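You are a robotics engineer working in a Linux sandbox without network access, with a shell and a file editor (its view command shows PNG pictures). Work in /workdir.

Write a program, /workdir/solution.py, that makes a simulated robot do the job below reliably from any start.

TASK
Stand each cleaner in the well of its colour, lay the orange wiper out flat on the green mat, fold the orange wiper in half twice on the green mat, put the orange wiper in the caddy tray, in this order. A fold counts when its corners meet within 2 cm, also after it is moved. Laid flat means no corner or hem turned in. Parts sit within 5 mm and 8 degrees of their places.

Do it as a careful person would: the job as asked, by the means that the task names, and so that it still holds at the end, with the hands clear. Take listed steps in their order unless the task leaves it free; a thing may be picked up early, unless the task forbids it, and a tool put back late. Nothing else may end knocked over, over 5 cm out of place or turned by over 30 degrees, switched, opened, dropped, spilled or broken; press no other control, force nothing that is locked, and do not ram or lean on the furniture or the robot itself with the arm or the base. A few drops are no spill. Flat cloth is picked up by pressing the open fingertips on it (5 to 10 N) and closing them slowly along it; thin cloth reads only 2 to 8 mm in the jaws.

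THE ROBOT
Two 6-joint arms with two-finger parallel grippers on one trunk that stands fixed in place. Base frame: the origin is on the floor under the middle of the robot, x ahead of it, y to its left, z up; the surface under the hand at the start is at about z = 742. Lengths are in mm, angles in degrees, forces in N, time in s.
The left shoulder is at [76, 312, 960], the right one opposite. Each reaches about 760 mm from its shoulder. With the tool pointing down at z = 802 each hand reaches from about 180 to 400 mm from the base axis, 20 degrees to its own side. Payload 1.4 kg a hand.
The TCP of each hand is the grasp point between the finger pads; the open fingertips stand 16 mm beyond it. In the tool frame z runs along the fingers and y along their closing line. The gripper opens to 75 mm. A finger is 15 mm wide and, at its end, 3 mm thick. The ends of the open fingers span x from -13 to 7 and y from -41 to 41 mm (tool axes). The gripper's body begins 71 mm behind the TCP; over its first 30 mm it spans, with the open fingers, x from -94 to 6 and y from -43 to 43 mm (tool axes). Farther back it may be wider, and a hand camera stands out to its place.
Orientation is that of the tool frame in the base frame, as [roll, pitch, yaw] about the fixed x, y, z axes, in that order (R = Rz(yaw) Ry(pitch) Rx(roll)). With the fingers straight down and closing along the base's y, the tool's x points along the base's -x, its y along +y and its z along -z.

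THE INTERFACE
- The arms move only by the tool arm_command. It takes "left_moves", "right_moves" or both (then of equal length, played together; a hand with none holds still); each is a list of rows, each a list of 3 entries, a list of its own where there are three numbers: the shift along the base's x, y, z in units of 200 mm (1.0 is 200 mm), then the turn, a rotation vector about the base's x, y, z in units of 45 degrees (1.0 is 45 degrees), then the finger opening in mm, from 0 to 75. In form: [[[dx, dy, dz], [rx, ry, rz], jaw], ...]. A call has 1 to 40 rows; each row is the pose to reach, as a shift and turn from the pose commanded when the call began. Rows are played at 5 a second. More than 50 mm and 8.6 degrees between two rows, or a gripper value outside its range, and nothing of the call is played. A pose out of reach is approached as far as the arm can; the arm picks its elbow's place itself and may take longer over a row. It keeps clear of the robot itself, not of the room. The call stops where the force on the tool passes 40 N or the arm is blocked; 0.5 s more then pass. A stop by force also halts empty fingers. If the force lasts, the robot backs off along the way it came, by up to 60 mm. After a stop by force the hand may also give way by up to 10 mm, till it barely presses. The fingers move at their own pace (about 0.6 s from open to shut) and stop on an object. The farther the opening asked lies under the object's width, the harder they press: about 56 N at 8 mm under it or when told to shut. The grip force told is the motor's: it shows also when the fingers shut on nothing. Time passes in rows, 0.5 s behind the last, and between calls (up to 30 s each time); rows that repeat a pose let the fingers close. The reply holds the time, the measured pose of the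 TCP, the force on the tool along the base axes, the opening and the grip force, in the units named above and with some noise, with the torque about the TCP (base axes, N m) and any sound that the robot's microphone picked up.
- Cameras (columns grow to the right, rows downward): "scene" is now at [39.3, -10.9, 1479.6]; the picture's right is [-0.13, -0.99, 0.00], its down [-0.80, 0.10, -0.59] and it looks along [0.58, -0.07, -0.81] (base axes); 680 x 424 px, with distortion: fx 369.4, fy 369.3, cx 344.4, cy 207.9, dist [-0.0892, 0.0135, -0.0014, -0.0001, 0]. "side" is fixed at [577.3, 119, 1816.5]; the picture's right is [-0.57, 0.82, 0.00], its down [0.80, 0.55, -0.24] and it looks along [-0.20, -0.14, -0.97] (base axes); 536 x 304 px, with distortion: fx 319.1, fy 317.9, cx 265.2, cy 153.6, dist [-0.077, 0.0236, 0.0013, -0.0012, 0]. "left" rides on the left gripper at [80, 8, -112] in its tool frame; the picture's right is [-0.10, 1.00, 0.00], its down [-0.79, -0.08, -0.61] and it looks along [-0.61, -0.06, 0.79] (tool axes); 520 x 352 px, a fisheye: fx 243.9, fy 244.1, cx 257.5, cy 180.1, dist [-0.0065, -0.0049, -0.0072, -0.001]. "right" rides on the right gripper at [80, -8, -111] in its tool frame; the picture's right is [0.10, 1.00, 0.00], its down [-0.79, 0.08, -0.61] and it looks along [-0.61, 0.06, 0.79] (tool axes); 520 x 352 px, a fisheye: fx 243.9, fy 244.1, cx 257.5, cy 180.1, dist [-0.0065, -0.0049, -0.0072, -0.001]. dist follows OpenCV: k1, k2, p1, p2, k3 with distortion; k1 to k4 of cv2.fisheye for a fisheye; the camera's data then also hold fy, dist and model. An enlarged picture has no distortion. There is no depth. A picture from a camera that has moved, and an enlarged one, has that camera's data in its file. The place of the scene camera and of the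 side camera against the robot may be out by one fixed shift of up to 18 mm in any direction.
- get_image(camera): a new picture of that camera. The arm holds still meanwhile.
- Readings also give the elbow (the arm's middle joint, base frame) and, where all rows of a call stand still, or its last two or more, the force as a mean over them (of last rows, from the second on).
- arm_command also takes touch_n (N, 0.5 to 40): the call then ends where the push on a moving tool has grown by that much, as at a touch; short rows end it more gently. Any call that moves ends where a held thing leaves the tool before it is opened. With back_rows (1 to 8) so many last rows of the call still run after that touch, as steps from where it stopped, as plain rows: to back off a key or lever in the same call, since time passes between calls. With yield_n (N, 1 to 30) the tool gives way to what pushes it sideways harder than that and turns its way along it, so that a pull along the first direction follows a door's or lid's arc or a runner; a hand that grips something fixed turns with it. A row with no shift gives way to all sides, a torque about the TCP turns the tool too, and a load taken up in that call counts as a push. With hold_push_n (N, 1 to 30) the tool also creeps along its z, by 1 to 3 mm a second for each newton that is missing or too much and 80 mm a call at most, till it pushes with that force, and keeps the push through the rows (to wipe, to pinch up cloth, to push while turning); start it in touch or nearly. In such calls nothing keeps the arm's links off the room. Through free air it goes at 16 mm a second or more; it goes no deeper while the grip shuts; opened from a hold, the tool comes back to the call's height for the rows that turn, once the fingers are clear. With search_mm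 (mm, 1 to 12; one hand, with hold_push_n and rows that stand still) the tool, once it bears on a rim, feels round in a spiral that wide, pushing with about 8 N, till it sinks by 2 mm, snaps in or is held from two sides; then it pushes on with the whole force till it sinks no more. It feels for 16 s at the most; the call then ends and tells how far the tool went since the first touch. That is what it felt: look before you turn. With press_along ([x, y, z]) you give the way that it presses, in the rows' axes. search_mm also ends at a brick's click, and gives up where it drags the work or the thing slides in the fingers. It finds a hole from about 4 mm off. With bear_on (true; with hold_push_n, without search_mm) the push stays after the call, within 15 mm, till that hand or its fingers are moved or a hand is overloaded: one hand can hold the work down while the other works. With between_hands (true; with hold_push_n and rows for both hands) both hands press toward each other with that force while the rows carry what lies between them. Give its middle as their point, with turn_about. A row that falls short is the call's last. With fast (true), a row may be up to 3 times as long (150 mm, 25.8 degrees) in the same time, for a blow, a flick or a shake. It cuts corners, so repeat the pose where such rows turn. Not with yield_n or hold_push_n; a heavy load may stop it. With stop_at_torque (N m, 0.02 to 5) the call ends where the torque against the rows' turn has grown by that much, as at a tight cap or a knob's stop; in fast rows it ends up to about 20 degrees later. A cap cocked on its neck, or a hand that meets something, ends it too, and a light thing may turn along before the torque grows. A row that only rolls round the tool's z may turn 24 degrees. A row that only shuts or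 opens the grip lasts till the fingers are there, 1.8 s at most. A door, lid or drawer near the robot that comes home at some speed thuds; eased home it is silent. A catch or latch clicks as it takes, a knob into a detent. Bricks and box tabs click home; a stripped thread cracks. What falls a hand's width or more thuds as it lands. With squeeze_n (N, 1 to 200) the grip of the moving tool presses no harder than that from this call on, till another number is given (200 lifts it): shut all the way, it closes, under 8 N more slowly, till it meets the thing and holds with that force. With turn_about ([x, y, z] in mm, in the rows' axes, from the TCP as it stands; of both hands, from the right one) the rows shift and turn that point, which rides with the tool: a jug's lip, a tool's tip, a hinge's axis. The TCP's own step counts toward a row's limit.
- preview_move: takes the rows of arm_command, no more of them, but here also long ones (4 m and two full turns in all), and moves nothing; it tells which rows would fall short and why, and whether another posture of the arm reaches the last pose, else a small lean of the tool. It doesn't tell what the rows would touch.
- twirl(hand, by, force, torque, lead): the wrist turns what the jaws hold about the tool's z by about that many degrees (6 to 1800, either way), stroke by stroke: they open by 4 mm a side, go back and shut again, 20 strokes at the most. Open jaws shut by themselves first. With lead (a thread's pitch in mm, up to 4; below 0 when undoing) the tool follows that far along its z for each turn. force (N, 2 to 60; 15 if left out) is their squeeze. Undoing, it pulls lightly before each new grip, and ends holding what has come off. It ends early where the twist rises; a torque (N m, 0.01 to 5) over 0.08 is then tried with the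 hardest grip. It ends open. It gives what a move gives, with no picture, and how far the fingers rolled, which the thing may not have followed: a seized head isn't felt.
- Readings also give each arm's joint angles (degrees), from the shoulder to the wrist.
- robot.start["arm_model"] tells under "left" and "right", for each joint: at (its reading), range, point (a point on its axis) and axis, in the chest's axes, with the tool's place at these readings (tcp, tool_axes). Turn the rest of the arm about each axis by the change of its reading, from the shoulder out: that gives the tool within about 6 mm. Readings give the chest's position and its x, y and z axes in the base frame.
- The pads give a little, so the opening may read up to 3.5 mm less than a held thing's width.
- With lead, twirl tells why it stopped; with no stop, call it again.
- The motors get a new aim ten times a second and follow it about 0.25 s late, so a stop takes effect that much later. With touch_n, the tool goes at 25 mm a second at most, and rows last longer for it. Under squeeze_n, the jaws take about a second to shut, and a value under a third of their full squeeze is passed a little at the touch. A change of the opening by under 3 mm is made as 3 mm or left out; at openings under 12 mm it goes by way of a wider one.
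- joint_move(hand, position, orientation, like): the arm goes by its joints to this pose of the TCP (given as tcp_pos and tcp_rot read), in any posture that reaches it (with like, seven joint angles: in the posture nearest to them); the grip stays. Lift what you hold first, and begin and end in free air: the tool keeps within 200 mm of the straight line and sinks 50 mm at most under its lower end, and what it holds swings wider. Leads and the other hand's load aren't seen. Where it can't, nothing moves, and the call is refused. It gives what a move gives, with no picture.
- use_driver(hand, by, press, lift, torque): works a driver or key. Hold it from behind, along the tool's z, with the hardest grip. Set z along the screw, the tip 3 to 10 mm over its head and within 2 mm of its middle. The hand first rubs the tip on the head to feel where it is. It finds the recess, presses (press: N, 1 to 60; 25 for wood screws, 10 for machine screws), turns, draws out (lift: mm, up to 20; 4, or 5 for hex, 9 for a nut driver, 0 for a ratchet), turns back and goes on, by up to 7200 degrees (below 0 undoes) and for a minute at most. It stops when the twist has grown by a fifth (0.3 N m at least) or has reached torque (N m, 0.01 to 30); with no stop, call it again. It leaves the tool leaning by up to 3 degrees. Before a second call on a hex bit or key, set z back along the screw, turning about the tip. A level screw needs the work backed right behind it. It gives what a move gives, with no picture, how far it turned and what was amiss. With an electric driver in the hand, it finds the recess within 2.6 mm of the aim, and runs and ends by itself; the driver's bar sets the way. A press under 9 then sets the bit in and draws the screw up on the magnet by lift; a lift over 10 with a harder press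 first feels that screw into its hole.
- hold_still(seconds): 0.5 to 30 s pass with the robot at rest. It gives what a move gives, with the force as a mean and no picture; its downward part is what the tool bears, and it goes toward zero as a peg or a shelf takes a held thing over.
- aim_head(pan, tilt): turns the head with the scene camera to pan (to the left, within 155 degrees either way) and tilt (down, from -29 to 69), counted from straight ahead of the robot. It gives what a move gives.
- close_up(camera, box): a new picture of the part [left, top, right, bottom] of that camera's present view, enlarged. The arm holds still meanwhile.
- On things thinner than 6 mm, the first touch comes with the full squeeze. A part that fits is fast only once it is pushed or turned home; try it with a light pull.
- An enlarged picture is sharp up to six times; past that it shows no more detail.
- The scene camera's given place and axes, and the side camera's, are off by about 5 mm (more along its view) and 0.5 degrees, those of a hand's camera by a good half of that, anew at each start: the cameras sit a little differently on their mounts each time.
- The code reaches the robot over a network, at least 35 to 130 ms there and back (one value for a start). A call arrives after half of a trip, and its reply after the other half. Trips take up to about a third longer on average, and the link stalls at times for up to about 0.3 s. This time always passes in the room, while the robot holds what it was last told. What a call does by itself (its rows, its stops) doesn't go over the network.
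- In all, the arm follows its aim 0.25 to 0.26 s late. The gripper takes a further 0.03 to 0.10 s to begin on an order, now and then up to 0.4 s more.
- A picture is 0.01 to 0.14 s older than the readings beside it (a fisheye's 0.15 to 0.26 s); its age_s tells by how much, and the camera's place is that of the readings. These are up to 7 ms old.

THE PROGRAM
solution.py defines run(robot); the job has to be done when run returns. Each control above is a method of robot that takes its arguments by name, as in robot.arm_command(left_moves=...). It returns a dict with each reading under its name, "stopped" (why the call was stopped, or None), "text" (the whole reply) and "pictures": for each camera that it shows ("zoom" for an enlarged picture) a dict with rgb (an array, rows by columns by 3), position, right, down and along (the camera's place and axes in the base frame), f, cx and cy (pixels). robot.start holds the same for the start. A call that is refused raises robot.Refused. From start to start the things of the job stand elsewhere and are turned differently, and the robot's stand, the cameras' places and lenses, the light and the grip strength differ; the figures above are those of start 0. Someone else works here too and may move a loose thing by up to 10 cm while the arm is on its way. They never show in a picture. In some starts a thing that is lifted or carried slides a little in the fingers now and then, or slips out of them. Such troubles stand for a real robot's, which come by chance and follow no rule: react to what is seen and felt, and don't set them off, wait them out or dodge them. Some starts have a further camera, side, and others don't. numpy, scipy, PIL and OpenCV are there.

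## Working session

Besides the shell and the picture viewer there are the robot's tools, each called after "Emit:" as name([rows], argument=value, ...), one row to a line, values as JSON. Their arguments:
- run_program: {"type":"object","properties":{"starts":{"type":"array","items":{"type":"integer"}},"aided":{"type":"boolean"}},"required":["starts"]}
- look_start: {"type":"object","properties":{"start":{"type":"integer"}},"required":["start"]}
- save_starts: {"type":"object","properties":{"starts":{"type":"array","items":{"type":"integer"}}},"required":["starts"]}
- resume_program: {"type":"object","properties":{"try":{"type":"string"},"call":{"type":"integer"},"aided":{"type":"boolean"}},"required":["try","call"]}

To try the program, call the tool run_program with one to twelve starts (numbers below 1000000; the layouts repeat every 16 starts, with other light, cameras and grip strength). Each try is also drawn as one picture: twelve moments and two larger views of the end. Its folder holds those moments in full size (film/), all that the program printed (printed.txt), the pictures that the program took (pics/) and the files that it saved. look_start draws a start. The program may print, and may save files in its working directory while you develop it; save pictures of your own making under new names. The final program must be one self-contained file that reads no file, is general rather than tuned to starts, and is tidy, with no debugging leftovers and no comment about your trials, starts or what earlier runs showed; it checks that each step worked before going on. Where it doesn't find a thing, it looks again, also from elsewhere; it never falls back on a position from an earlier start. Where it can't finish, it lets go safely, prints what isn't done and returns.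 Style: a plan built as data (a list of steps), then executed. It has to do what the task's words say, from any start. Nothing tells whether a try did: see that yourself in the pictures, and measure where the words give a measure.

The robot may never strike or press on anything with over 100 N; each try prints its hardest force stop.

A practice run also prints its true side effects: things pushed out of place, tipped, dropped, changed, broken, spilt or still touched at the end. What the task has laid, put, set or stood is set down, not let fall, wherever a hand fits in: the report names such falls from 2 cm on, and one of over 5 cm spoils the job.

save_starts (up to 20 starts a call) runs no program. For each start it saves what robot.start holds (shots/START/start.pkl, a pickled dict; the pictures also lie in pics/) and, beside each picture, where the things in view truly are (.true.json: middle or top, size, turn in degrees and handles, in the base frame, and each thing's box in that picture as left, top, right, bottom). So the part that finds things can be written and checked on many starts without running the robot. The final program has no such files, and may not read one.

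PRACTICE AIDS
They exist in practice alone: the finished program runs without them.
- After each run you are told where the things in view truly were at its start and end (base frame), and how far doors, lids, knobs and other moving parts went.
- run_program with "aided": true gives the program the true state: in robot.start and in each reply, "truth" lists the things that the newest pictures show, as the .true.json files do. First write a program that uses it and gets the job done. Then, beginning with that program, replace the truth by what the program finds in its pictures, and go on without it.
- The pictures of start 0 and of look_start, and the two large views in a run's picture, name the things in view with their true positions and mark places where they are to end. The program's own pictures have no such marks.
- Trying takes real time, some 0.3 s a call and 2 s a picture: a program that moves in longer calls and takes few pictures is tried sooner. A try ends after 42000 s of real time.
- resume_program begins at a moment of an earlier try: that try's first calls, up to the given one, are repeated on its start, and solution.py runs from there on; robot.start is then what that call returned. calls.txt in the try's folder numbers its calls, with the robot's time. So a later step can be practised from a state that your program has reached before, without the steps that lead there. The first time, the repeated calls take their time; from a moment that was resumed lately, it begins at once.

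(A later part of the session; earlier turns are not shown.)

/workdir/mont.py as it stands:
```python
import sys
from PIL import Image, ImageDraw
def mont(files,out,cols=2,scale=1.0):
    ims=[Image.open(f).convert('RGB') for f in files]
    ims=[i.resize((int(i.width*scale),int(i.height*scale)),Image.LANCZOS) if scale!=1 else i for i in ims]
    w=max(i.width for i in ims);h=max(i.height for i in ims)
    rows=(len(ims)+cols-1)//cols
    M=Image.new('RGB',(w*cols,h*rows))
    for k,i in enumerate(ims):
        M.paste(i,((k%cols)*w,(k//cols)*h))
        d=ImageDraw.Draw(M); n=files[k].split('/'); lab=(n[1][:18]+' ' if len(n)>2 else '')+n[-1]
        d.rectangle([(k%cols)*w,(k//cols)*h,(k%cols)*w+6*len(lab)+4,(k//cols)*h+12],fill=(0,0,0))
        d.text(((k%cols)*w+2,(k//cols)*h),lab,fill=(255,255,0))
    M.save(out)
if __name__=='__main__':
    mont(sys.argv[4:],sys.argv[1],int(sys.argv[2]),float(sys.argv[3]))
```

```bash
cd /workdir; cat dev/last.sh; dev/last.sh 4 0.7 'over|look' | cut -c1-220
```

```text
#!/bin/bash
cd /workdir; R=$(ls -d runs/* | tail -1); echo $R; cut -c1-190 $R/dev.log | grep -v "flaps\|== look"; rm -f v/m.png; python mont.py v/m.png ${1:-4} ${2:-0.6} $(ls $R/my/*.jpg | grep -v "${3:-look}")
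runs/060_start77
[5 t169] down [385.7  -7.3 744. ] left tip [386.2  -7.  744.2] az -90.5 lean -10.3 F [-3.9, 2.2, 8.6] w 52.2 0.1
[5 t169] down [ 382.5 -281.   744. ] right tip [ 382.7 -282.4  748.1] az 89.1 lean 4.8 F [-1.0, 0.2, 9.7] w 51.9 0.1
[6 t171]   stop: stopped in row 3 (right hand): the held thing left the tool; the commanded pose is now the measured one
[7 t172]   stop: stopped in row 3 (right hand): the held thing left the tool; the commanded pose is now the measured one
[8 t174]   stop: stopped in row 4 (left hand): the held thing left the tool; the commanded pose is now the measured one
[9 t183] shut left tip [382.6  -2.7 744.8] az -91.2 lean -12.1 F [0.6, -4.8, 11.0] w 2.4 49.1
[9 t183] shut right tip [ 384.8 -284.8  746.8] az 88.8 lean 3.7 F [0.8, 0.9, 9.3] w 2.1 49.2
[10 t184] NIP [2.1, 2.1]
[11 t184] overhang left [-132.8  134. ] 1.2 true [[-13, -127, 1], [-4, 122, 14], [291, 132, 7], [282, -123, 1]]
[12 t184] overhang right [-137.3  133.7] -3.7 true [[293, 130, 1], [284, -120, 14], [-11, -129, 7], [-1, 125, 1]]
[21 t205] == half 0.505 C [[335, -14, 743], [341, -21, 743], [326, -318, 743], [327, -309, 746]] d [9, 297, 9, 295, 304, 288] top 757.0 open 0.5
[23 t205] half? [150.6 294.1 147.3 300.9] [5.7 1.5 1.8 4. ]
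[27 t212] down [396.1 -36.5 744. ] right tip [396.4 -35.9 746.9] az -1.9 lean -0.3 F [-2.5, -2.2, 8.5] w 56.1 0.0
[28 t215] shut right tip [401.3 -51.2 750.8] az -3.2 lean 0.4 F [1.4, 3.1, 9.3] w 2.4 57.7
[29 t216] NIP [2.4]
[30 t216] end C [[361, -28, 768], [354, -39, 761], [326, -318, 743], [326, -301, 746]] d [14, 280, 17, 276, 293, 263] top 785.0 open 0.46
[30 t216]  right tip [395.1 -68.  772.4] az -2.3 lean -0.3 F [0.2, 0.6, -1.5] w 2.4 58.2
[32 t218] end C [[362, -65, 813], [371, -69, 796], [326, -318, 743], [326, -301, 746]] d [19, 258, 17, 247, 264, 241] top 821.0 open 0.41
[32 t218]  right tip [ 395.8 -105.   807.4] az -1.7 lean 0.3 F [2.8, 1.2, -0.8] w 2.4 58.4
[34 t220] end C [[345, -137, 836], [361, -134, 824], [326, -318, 743], [326, -301, 746]] d [20, 204, 17, 188, 204, 187] top 852.0 open 0.33
[34 t220]  right tip [ 391.2 -169.5  827.4] az -1.6 lean -0.2 F [2.9, 1.6, -0.3] w 2.4 58.1
[36 t222] end C [[332, -223, 822], [349, -211, 816], [326, -318, 743], [326, -301, 746]] d [21, 131, 17, 109, 123, 116] top 837.0 open 0.28
[36 t222]  right tip [ 389.5 -237.1  810.1] az -1.7 lean 0.1 F [0.4, 0.5, 1.6] w 2.1 58.0
[38 t224] end C [[328, -269, 780], [336, -271, 776], [326, -318, 743], [326, -302, 746]] d [9, 58, 16, 47, 61, 44] top 807.0 open 0.27
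[38 t224]  right tip [ 387.7 -271.2  764. ] az -1.5 lean 0.0 F [-1.7, 1.8, 1.0] w 2.1 58.1
[41 t235] end C [[324, -293, 768], [336, -277, 766], [326, -318, 743], [326, -302, 746]] d [20, 48, 16, 23, 35, 33] top 806.0 open 0.27
[41 t235]  right tip [ 388.1 -271.3  764. ] az -1.6 lean -0.1 F [-2.4, 1.0, 0.4] w 24.3 0.1
[43 t237] end C [[328, -306, 755], [336, -277, 765], [326, -318, 743], [325, -302, 746]] d [31, 47, 16, 10, 17, 33] top 788.0 open 0.28
[43 t237]  right tip [ 386.8 -315.5  755.4] az -1.5 lean -0.1 F [2.1, -0.3, -1.4] w 24.3 0.1
[46 t241] == quarter 0.262 C [[328, -306, 757], [336, -277, 765], [326, -318, 743], [325, -302, 746]] d [31, 47, 16, 12, 18, 33] top 787.0 open 0.28
[47 t241] quarter? [148.1 147.4 164.2 148.3] [2.  2.8 4.3 4.3]
```

View /workdir/v/m.png

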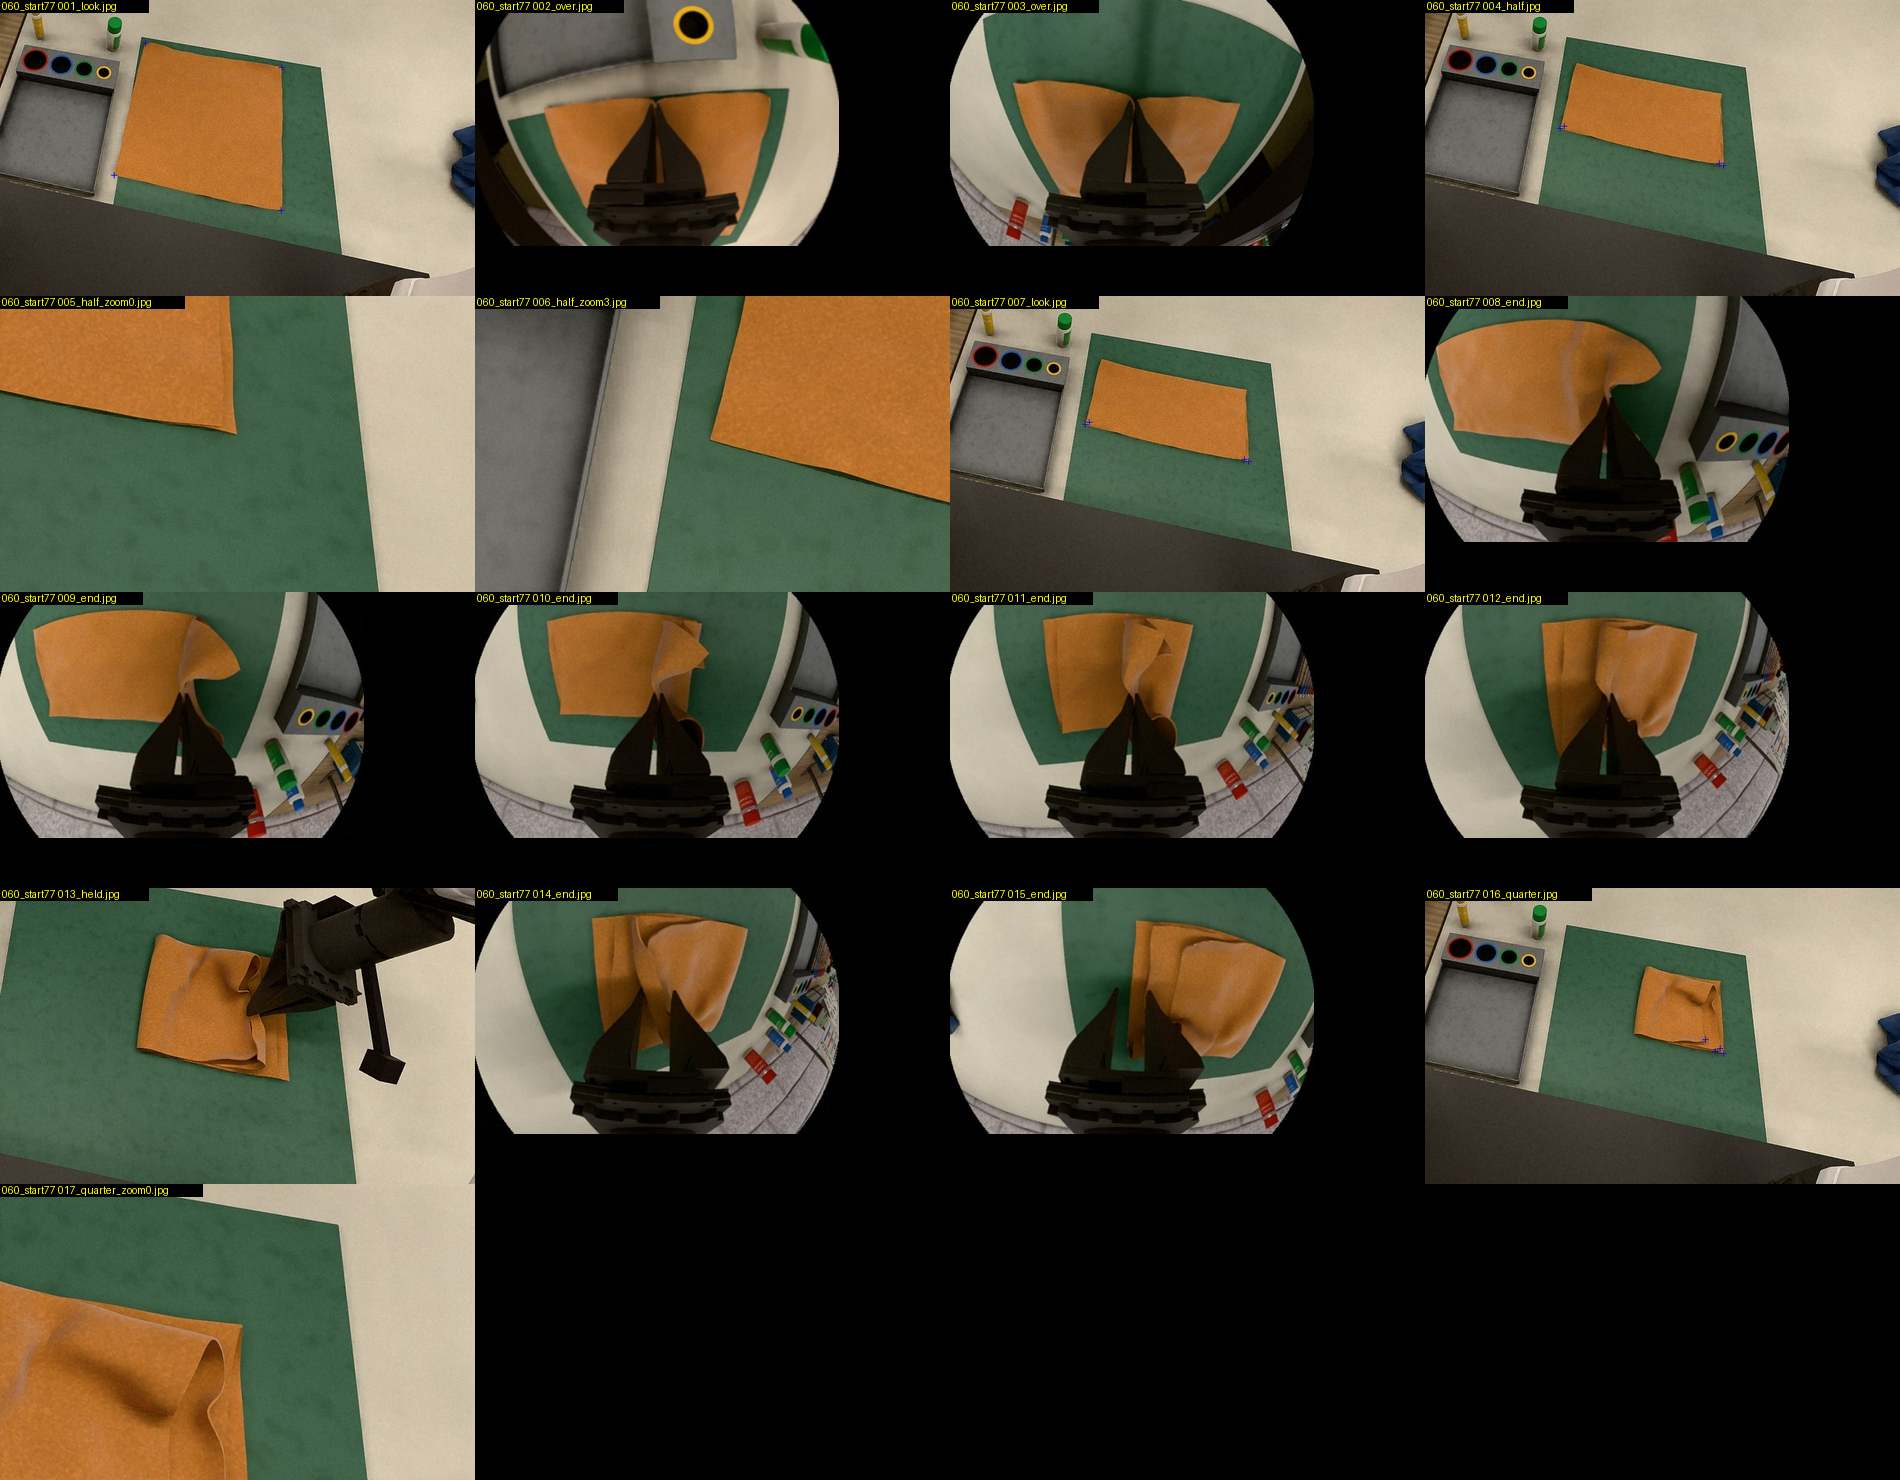

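```bash
cd /workdir && wc -l src/*.py && cat src/80_fold.py src/90_plan.py
```

```text
  306 src/10_geometry.py
  194 src/20_rig.py
   76 src/30_vision.py
  194 src/40_bench.py
  417 src/50_cleaners.py
  215 src/60_cloth.py
  193 src/70_spread.py
  142 src/80_fold.py
   48 src/90_plan.py
 1785 total


class Folder(Spreader):
    """Folding the flat wiper and putting it in the tray."""

    FIRST, SECOND = 0, 90  #dev

    def overhang(self, camera, place, inward, reach):
        """How much farther the wiper's edge runs to the left of a place than to its right, seen inward.

        A corner that stands up seems to lie far out, so nothing counts beyond reach."""
        picture = self.rig.look(camera)
        cloth = ndimage.binary_opening(mask_of(picture, "orange"), iterations=3)
        points = picture.places(np.argwhere(cloth)[:, ::-1], MAT_Z + 3) - place[:2]
        aside = points[(abs(points @ inward) < 45) & (length(points) < 172)] @ leftward(inward)
        if len(aside) < 200:
            raise Trouble(f"the {camera} hand's camera does not show the wiper")
        LOG('overhang', camera, np.sort(aside)[[4, -5]], np.sort(aside)[[4, -5]].sum(), 'true', CORNERS(self, place, inward)); SHOT(picture, 'over', extra=dict(place=place, inward=inward))  #dev
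        return np.clip(np.sort(aside)[[4, -5]], -reach, reach).sum()

    def take_middles(self, holds, reach):
        """Pinch edges of the wiper in their middles; a pinch that proves lopsided is smoothed out and made again."""
        for tolerance in (15, 18, 22, 26):
            stances = self.stances({hand: hold for hand, (hold, _) in holds.items()})
            taken = self.pinch(stances)
            misses = {hand: self.overhang(hand, self.rig.tip(hand), inward, reach) for hand, (_, inward) in holds.items()}
            if taken and max(map(abs, misses.values())) < tolerance:
                return
            laden = [hand for hand in holds if self.holds([hand])]
            if laden:
                self.rig.move({hand: shifted(stances[hand].pose, 8 * UP) for hand in laden}, 12)
                self.bear({hand: [self.rig.reading(hand)] * 10 for hand in laden}, 4,
                          dict.fromkeys(laden, vec(0, 0, 0, 0, np.linspace(8, 58, 6))))
                self.raise_hands(laden)
            if max(map(abs, misses.values())) > 60:
                break
            for hand, (hold, inward) in holds.items():
                shift = 10 * np.fix(misses[hand] / tolerance).clip(-1, 1) * leftward(inward) if hand in laden else 4 * inward
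                holds[hand] = hold._replace(spot=hold.spot + shift), inward
        raise Trouble("the fingers have missed the middle of the wiper")

    def fold_once(self):
        """Lift the wiper along its middle, so that its halves hang side by side, and draw it down onto the mat."""
        rig, corners, y = self.rig, self.outline().quad(0), self.bench.mat[1]
        # It is mostly the far hem that is curled and so looks short.
        right, left = (near + (0.15 * length(far - near) + 0.35 * WIPER_SIZE) * unit(far - near)
                       for near, far in (corners[:2], corners[:1:-1]))
        along = unit(left - right)
        FLAPS(self, right, along)  #dev
        self.take_middles({hand: (Hold(edge + 9 * inward, heading(inward), 3, opening=52, period=360), inward)
                           for hand, edge, inward in (("left", left, -along), ("right", right, along))}, 136)
        gap, way = length(rig.tip("left") - rig.tip("right")), WAY()
        leans = {hand: lean_of(rig.pose(hand)) for hand in HANDS}

        def leg(ahead, height, tilt=0):
            return {hand: Pose(vec(385 + way * ahead, np.clip(-120, y - 25, y + 15) + SIDE[hand] * gap / 2, MAT_Z + height),
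                               turn([0, way * tilt, 0]) @ tool(-90 * SIDE[hand], leans[hand])) for hand in HANDS}

        self.lead([{hand: Pose(at_height(rig.tip(hand), MAT_Z + 160), rig.pose(hand).rot) for hand in HANDS},
                   leg(-125, 160), leg(-125, 138)], 22, self.HEM)
        rig.wait(0.6)
        JAWS(self, 'hang')  #dev
        if not self.holds():
            raise Trouble("the wiper has slipped out of the fingers")
        self.lead([leg(-92, 115), leg(-43, 79, 8), leg(21, 27, 25), leg(70, 17, 25)], 22, self.HEM)
        JAWS(self, 'laid')  #dev
        self.last_held = [rig.tip(hand)[:2] for hand in HANDS]
        rig.stand(dict.fromkeys(HANDS, [15, 30]))
        self.lead([leg(92, 26, 25), leg(100, 70, 20)], 20)
        self.bench.park(*HANDS)

    def fold_again(self):
        """Gather up both layers at the left end, and turn that end over onto the right one."""
        rig, shape = self.rig, self.outline()
        corners = shape.quad(0)
        goal, end = (near + (0.5 - 0.06 * WAY()) * (far - near) for near, far in (corners[:2], corners[:1:-1]))
        along, middle = unit(goal - end), (goal + end) / 2
        hold = Hold(end + CFG['inset'] * along, heading(along) + 90, 3, CFG['opening'], sweep=-1, period=360, roll=CFG['roll'])
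        stance = self.stances({"right": hold})["right"]
        taken = self.pinch({"right": stance._replace(shift=CFG['over'] * stance.shift)}, 15)
        PEEK(self, 'end', 'right')  #dev
        if not taken:
            raise Trouble("the fingers have missed the end of the wiper")
        radius = (middle - rig.tip("right")[:2]) @ along

        def leg(ahead, height, tilt):
            return {"right": Pose(at_height(middle + ahead * along, MAT_Z + height),
                                  turn(vec(tilt * leftward(along), 0)) @ tool(hold.azimuth, 0))}

        for share, height, tilt in ((-0.65, 65, 0), (0, 85, 0), (0.65, 65, 15), (1, 24, 25)):
            self.lead([leg(share * radius, height, tilt)], 16, self.HEM)
            PEEK(self, 'end', 'right')  #dev
        VIEW(self, 'held')  #dev
        rig.stand({"right": [12, 24]})
        PEEK(self, 'end', 'right')  #dev
        self.lead([leg(radius + 46, 14, 0)], 10)
        PEEK(self, 'end', 'right')  #dev
        self.raise_hands(["right"], 45)
        self.last_held = [goal]
        self.bench.park("right")

    def is_half(self):
        shape = self.outline()
        corners = shape.quad(self.FIRST)
        sides, cuts = length(np.roll(corners, -1, axis=0) - corners), length(shape.nearest(corners) - corners)
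        LOG('half?', sides, cuts)  #dev
        return 0.45 < shape.share < 0.52 and abs(sides - [145, 294, 145, 297]).max() < 14 and cuts.max() < 18

    def is_quarter(self):
        shape = self.outline()
        corners = shape.quad(self.SECOND)
        sides, cuts = length(np.roll(corners, -1, axis=0) - corners), length(shape.nearest(corners) - corners)
        LOG('quarter?', sides, cuts)  #dev
        return 0.22 < shape.share < 0.27 and abs(sides - 149).max() < 10 and cuts[3] < 11

    def is_stowed(self):
        (tray, yaw), rig = self.bench.tray, self.rig
        picture = rig.look_at("scene", at_height(tray + 190 * toward(yaw + vec(45, 135, 225, 315)), FLOOR_Z))
        points = picture.places(outline(largest(mask_of(picture, "orange"))), FLOOR_Z + 6)
        SHOT(picture, 'tray', extra=dict(mat=self.bench.mat, border=points, tray=self.bench.tray)); DIST('== tray 0.0', self.bench)  #dev
        return len(points) > 40 and abs((points - tray) @ toward(yaw + vec(0, 90)).T).max() < 106

    def stow(self):
        """Take the folded wiper by its crease and draw it over the rim into the tray."""
        rig, shape = self.rig, self.outline()
        corners = shape.quad(self.SECOND)
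        crease, way = shape.nearest(corners[1:3].mean(axis=0)), leftward(unit(corners[1] - corners[2]))
        hold = Hold(crease - 8 * way, heading(way) - 90, 5, opening=48, sweep=-1, lean=10, period=360, roll=3)
        if not self.pinch(self.stances({"left": hold}), 17):
            raise Trouble("the fingers have missed the crease")
        PEEK(self, 'taken', 'left')  #dev
        (tray, yaw), rot = self.bench.tray, rig.pose("left").rot
        swivel, across = wrap(yaw + 90 - heading(way)), toward(yaw + 90)
        start = tray + min((shape.middle - tray) @ across + 110, -150) * across
        legs = [(between(Pose(rig.tip("left")[:2], rot), Pose(start, turn(swivel * UP) @ rot), share), 28) for share in (0.5, 1)]
        legs += [(Pose(tray + left * across, legs[1][0].rot), height) for left, height in ((-125, 45), (-35, 48), (25, 28), (54, 13))]
        for (place, rot), height in legs:
            self.lead([{"left": Pose(at_height(place, MAT_Z + height), rot)}], 16)
            PEEK(self, 'tow', 'left')  #dev
        rig.stand({"left": [14, 26]})
        self.raise_hands(["left"], 50)
        self.bench.park("left")


# ----------------------------------------------------------------- the plan

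# A step is done when its check holds. Its action is tried so many times at most, and recover follows any trouble.
Step = namedtuple("Step", "name action check tries recover")


def plan(rig):
    bench = Bench(rig)
    caddy, wiper = Caddy(bench), Folder(bench)
    return [
        Step("find the green mat", bench.find_mat, lambda: bench.mat is not None, 3, bench.stand_back),
        Step("find the caddy", caddy.survey, lambda: caddy.row is not None, 3, bench.stand_back),
        Step("true up the arms", bench.true_arms, lambda: not bench.untrue, 4, bench.stand_back),
        Step("stand each cleaner in the well of its colour", caddy.fill, caddy.is_full, 12, bench.stand_back),
        Step("lay the wiper out flat on the mat", wiper.spread, wiper.is_flat, 120, wiper.let_go),
        Step("fold the wiper in half", wiper.fold_once, wiper.is_half, 16, wiper.let_go),
        Step("fold the wiper in half again", wiper.fold_again, wiper.is_quarter, 12, wiper.let_go),
        Step("put the wiper in the tray", wiper.stow, wiper.is_stowed, 8, wiper.let_go),
    ]


def attempt(action):
    """Run an action; tell whether it went without trouble and did not answer no."""
    try:
        return action() in (None, True)
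    except Trouble as trouble:
        print(f"Trouble: {trouble}.")
        LOG('TROUBLE', trouble); [HAND(h, 'trouble') for h in HANDS]; SHOT(_DEV['rig'].look('scene'), 'trouble'); TAG('trouble')  #dev
        return False


def execute(steps):
    """Work through the steps, always going on behind the last one whose check holds; tell which are left undone."""
    tries, now = [0] * len(steps), 0
    while now < len(steps) and tries[now] < steps[now].tries:
        tries[now] += 1
        BEGIN(steps[now])  #dev
        if not attempt(steps[now].action):
            attempt(steps[now].recover)
        now = next((k + 1 for k in range(now, -1, -1) if attempt(steps[k].check)), 0)
    return steps[now:]


def run(robot):
    for step in execute(plan(Rig(robot))):
        print(f"Not done: {step.name}.")
```

```bash
cd /workdir && cat src/60_cloth.py
```

```text
# ---------------------------------------------------------------- the wiper

# How to set the open fingertips down to either side of a spot. The hand's azimuth may be off by about play, or by a
# whole period. With sweep 0 the fingers meet at the spot; with 1 or -1 the one to the left or right stays where it
# is, and the other, lowered by a roll of the hand, comes to it.
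Hold = namedtuple("Hold", "spot azimuth play opening sweep lean period roll", defaults=(56, 0, 0, 180, 0))
Stance = namedtuple("Stance", "pose opening shift")


class Outline:
    """The wiper's outline on the table, anticlockwise, a point every 2 mm."""

    def __init__(self, points):
        points = ndimage.gaussian_filter1d(points, 1.0, axis=0, mode="wrap")
        if cv2.contourArea(np.float32(points), True) < 0:
            points = points[::-1]
        closed = np.vstack([points, points[:1]])
        walked = np.cumsum(vec(0, length(np.diff(closed, axis=0))))
        steps = np.arange(0, walked[-1], 2.0)
        self.points = np.stack([np.interp(steps, walked, closed[:, k]) for k in (0, 1)], axis=-1)
        self.share = cv2.contourArea(np.float32(self.points)) / WIPER_SIZE ** 2
        self.middle = self.points.mean(axis=0)
        self.bend = self.turning(15)

    def __getitem__(self, k):
        return self.points[k % len(self.points)]

    def turning(self, span):
        """By how many degrees the outline turns at each of its points."""
        k = np.arange(len(self.points))
        return wrap(heading(self[k + span] - self[k]) - heading(self[k] - self[k - span]))

    def inward(self, k):
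        return unit(leftward(unit(self[k + 18] - self[k]) - unit(self[k - 18] - self[k])))

    def depth(self, place):
        """How far inside the outline a place lies."""
        return cv2.pointPolygonTest(np.float32(self.points), place.tolist(), True)

    def corners(self):
        """The places where the outline comes to a point, each with how far it is from a clean right angle."""
        peaks = (self.bend == ndimage.maximum_filter1d(self.bend, 25, mode="wrap")) & (self.bend > 45)
        flaw = 0.6 * abs(self.bend - 90) + 0.7 * np.maximum(65 - self.turning(5), 0)
        return [(k, flaw[k]) for k in np.flatnonzero(peaks)]

    def straight_from(self, k, way):
        """The far end of the nearly straight stretch that runs from point k one way, and its worth."""
        best = (-np.inf, k)
        for count in range(40, 175):
            end = (k + way * count) % len(self.points)
            chord = self[end] - self[k]
            bulge = abs((self[k + way * np.arange(count)] - self[k]) @ leftward(unit(chord))).max()
            if length(chord) > WIPER_SIZE + 12 or bulge > 36:
                break
            best = max(best, (length(chord) - 4 * bulge + 0.6 * min(self.bend[end], 90), end))
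        return best[::-1]

    def quad(self, ahead):
        """Where the lines along its four sides meet, seen toward ahead: near right, far right, far left, near left."""
        yaw = ahead + wrap(cv2.minAreaRect(np.float32(self.points))[2] - ahead, 90)
        normals = toward(yaw + vec(180, 270, 0, 90))
        out = self.points @ normals.T
        nearest, lines = np.argmax(out - out.max(axis=0), axis=1), []
        for side, normal in enumerate(normals):
            points = self.points[nearest == side]
            along = points @ leftward(normal)
            points = points[abs(along - (along.max() + along.min()) / 2) < 0.42 * np.ptp(along) + 1]
            way, point = cv2.fitLine(np.float32(points), cv2.DIST_L1, 0, 0.01, 0.01).reshape(2, 2)
            normal = leftward(way) if abs(way @ normal) < 0.5 else normal
            lines.append(vec(normal, -normal @ point))
        meets = np.cross(lines, np.roll(lines, -1, axis=0))
        return meets[:, :2] / meets[:, 2:]

    def ends(self, ahead):
        """Its points that stand out farthest toward the corners of its quad."""
        corners = self.quad(ahead)
        outward = unit(corners - np.roll(corners, 1, axis=0)) + unit(corners - np.roll(corners, -1, axis=0))
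        return np.argmax(self.points @ outward.T, axis=0)

    def nearest(self, place):
        return self.points[np.argmin(length(self.points - place[..., None, :]), axis=-1)]


class Wiper:
    """Seeing, pinching and carrying the orange wiper."""

    def __init__(self, bench):
        self.bench, self.rig = bench, bench.rig

    def outline(self):
        area = at_height(self.bench.on_mat(vec(-215, -215, 260, 260), vec(-380, 260, -380, 260)), MAT_Z)
        picture = self.rig.look_at("scene", area)
        points = picture.places(outline(largest(mask_of(picture, "orange"))), MAT_Z + 3)
        if len(points) < 40:
            raise Trouble("the wiper is not to be seen")
        SEEN(self, picture, Outline(points))  #dev
        return Outline(points)

    def stance(self, hand, hold, walls=()):
        """The way, nearest to the one wished for, to set both fingertips on the table; or None."""
        turns, tips = (grid.ravel() for grid in np.meshgrid(np.arange(-180, 180, 5.0), np.arange(-35, 36, 5.0)))
        off = wrap(turns, hold.period)
        staying = hold.sweep * toward(hold.azimuth + off + 90)
        rots = turn(at_height(-hold.roll * leftward(staying), 0)) @ tool(hold.azimuth + turns, hold.lean + tips)
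        shifts = at_height(hold.opening / 2 * staying, 0)
        poses = tip_pose(at_height(hold.spot, MAT_Z + 2), rots)
        room = np.min([self.rig.arms[hand].room(shifted(poses, shift)) for shift in (0, shifts + 26 * UP, 26 * UP)], axis=0)
        cost = (abs(off) * 10 / hold.play + 1.5 * np.maximum(abs(off) - hold.play, 0) + (0.5 + hold.lean / 12) * abs(tips)
                + 0.1 * abs(wrap(hold.azimuth + turns) + 45 * SIDE[hand]) + 3 * np.maximum(min(14, 2 + hold.play) - room, 0))
        body = np.vstack([gripper_points(hold.opening) + [0, side * hold.opening / 4, 0] for side in {hold.sweep, -hold.sweep}])
        halfway = self.bench.cheapest(hand, shifted(poses, shifts / 2), np.where(room > 4, cost, np.inf), body, walls)
        if halfway is None:
            return None
        shift = at_height(tip_of(halfway)[:2] - hold.spot, 0)
        return Stance(shifted(halfway, -shift), hold.opening, 2 * shift)

    def stances(self, holds):
        walls, found, limbs = walls_between({hand: hold.spot for hand, hold in holds.items()}), {}, []
        for hand in sorted(holds, key=lambda hand: -holds[hand].spot[0]):
            found[hand] = self.stance(hand, holds[hand], walls[hand] + limbs)
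            if not found[hand]:
                raise Trouble("the wiper lies where the hands have no room")
            pose, _, shift = found[hand]
            limbs = [Link(start - lift, end - lift, radius) for lift in (0 * UP, shift + 30 * UP)
                     for start, end, radius in self.rig.arms[hand].limbs(shifted(pose, lift))]
        return found

    def hover(self, stances, height=13):
        """Bring the fingertips to rest just above their spots."""
        self.bench.travel({hand: shifted(stance.pose, (height + 13) * UP) for hand, stance in stances.items()},
                          {hand: stance.opening for hand, stance in stances.items()})
        self.rig.settle({hand: shifted(stance.pose, height * UP) for hand, stance in stances.items()})

    def bear(self, tracks, force, jaws=None):
        """Play rows while the hands press on the table; tell whether a fold that gave way ended them early."""
        stopped = self.rig.play(tracks, jaws, hold_push_n=force, press_along=[0, 0, -1])
        if stopped and "left the tool" not in stopped:
            raise Trouble(f"a hand has met something: {stopped}")
        return bool(stopped)

    def press(self, hands, force, rows=8):
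        self.bear({hand: [self.rig.reading(hand)] * rows for hand in hands}, force)

    def rub(self, shifts, force=2, opening=None):
        """Move the hands along the table while they press on it."""
        shares = np.linspace(0, 1, 3 + int(max(map(length, shifts.values())) / 7))[1:]
        self.bear({hand: [shifted(self.rig.reading(hand), vec(share * shift, 0)) for share in shares]
                   for hand, shift in shifts.items()}, force, opening and dict.fromkeys(shifts, shares * opening))

    def slide(self, goals, force=2):
        """Rub the fingertips to their goals; the soft arms stay behind at first."""
        for _ in range(3):
            misses = {hand: goal - self.rig.tip(hand)[:2] for hand, goal in goals.items()}
            if max(map(length, misses.values())) > 3:
                self.rub({hand: miss + 2 * unit(miss) for hand, miss in misses.items()}, force)

    def raise_hands(self, hands, height=30):
        self.rig.try_move({hand: shifted(self.rig.pose(hand), height * UP) for hand in hands}, step=15)

    def pinch(self, stances, height=13):
        self.hover(stances, height)
        return self.nip(stances)

    def nip(self, stances):
        """Press the open fingertips on the cloth, shut them and lift a little; tell whether all have cloth."""
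        rig = self.rig
        self.press(stances, 8, 7)
        for hand in stances: HAND(hand, f'down {tip_of(stances[hand].pose)}')  #dev
        for hand in stances:
            rig.arms[hand].lower(0.4 * np.clip(rig.tip(hand)[2] - MAT_Z - 3, -6, 6))
        for _ in range(4):
            jaws = {hand: vec(np.linspace(max(rig.width(hand), 7), 7, 7), 0, 0, 0) for hand in stances}
            tracks = {hand: [shifted(rig.reading(hand), stance.shift * (jaws[hand][0] - jaw) / stance.opening)
                             for jaw in jaws[hand]] for hand, stance in stances.items()}
            if not self.bear(tracks, 8, jaws):
                break
        for hand in stances: HAND(hand, 'shut')  #dev
        self.raise_hands(stances)
        LOG('NIP', [rig.width(hand) for hand in stances])  #dev
        return self.holds(stances)

    def holds(self, hands=HANDS):
        return all(self.rig.jaw[hand] == 0 and self.rig.width(hand) > 0.5 for hand in hands)

    def lead(self, legs, step=30, stiffness=(0, 0, 0)):
        """Lead the hands along; each leg tells for each of them where its fingertips are to be and its wished turn."""
        rig = self.rig
        routes = {hand: [rig.pose(hand)] for hand in legs[0]}
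        for start, end in zip([{hand: Pose(rig.tip(hand), rig.pose(hand).rot) for hand in routes}] + legs, legs):
            count = 1 + int(max(max(length(end[hand].pos - start[hand].pos) / 70,
                                    length(turn_between(start[hand].rot, end[hand].rot)) / 20) for hand in routes))
            for share in np.arange(1, count + 1) / count:
                wishes = {hand: between(start[hand], end[hand], share) for hand in routes}
                walls, limbs = walls_between({hand: wish.pos for hand, wish in wishes.items()}), []
                for hand in sorted(routes, key=lambda hand: -wishes[hand].pos[0]):
                    routes[hand].append(self.bench.aloft(
                        hand, *wishes[hand], walls=walls[hand] + limbs, opening=rig.jaw[hand] + 4,
                        after=routes[hand][-1], stiffness=stiffness))
                    limbs = rig.arms[hand].limbs(routes[hand][-1])
        rig.move({hand: route[1:] for hand, route in routes.items()}, step)

    def let_go(self, hands=HANDS):
        """Bring what the hands hold down to the mat, open them and draw them aside."""
        rig, bench = self.rig, self.bench
        laden = [hand for hand in hands if self.holds([hand])]
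        if laden:
            middle = np.mean([rig.tip(hand) for hand in laden], axis=0)
            shift = (np.clip(middle[:2], bench.mat - 70, bench.mat + 70) - middle[:2]) * (middle[2] > MAT_Z + 60)
            with contextlib.suppress(Trouble):
                self.lead([{hand: Pose(at_height(rig.tip(hand)[:2] + shift, z), rig.pose(hand).rot) for hand in laden}
                           for z in (middle[2], MAT_Z + 20)])
        rig.stand({hand: [max(rig.jaw[hand], opening) for opening in (20, 40)] for hand in hands})
        bench.park(*sorted(hands, key=lambda hand: rig.tip(hand)[0]))
```

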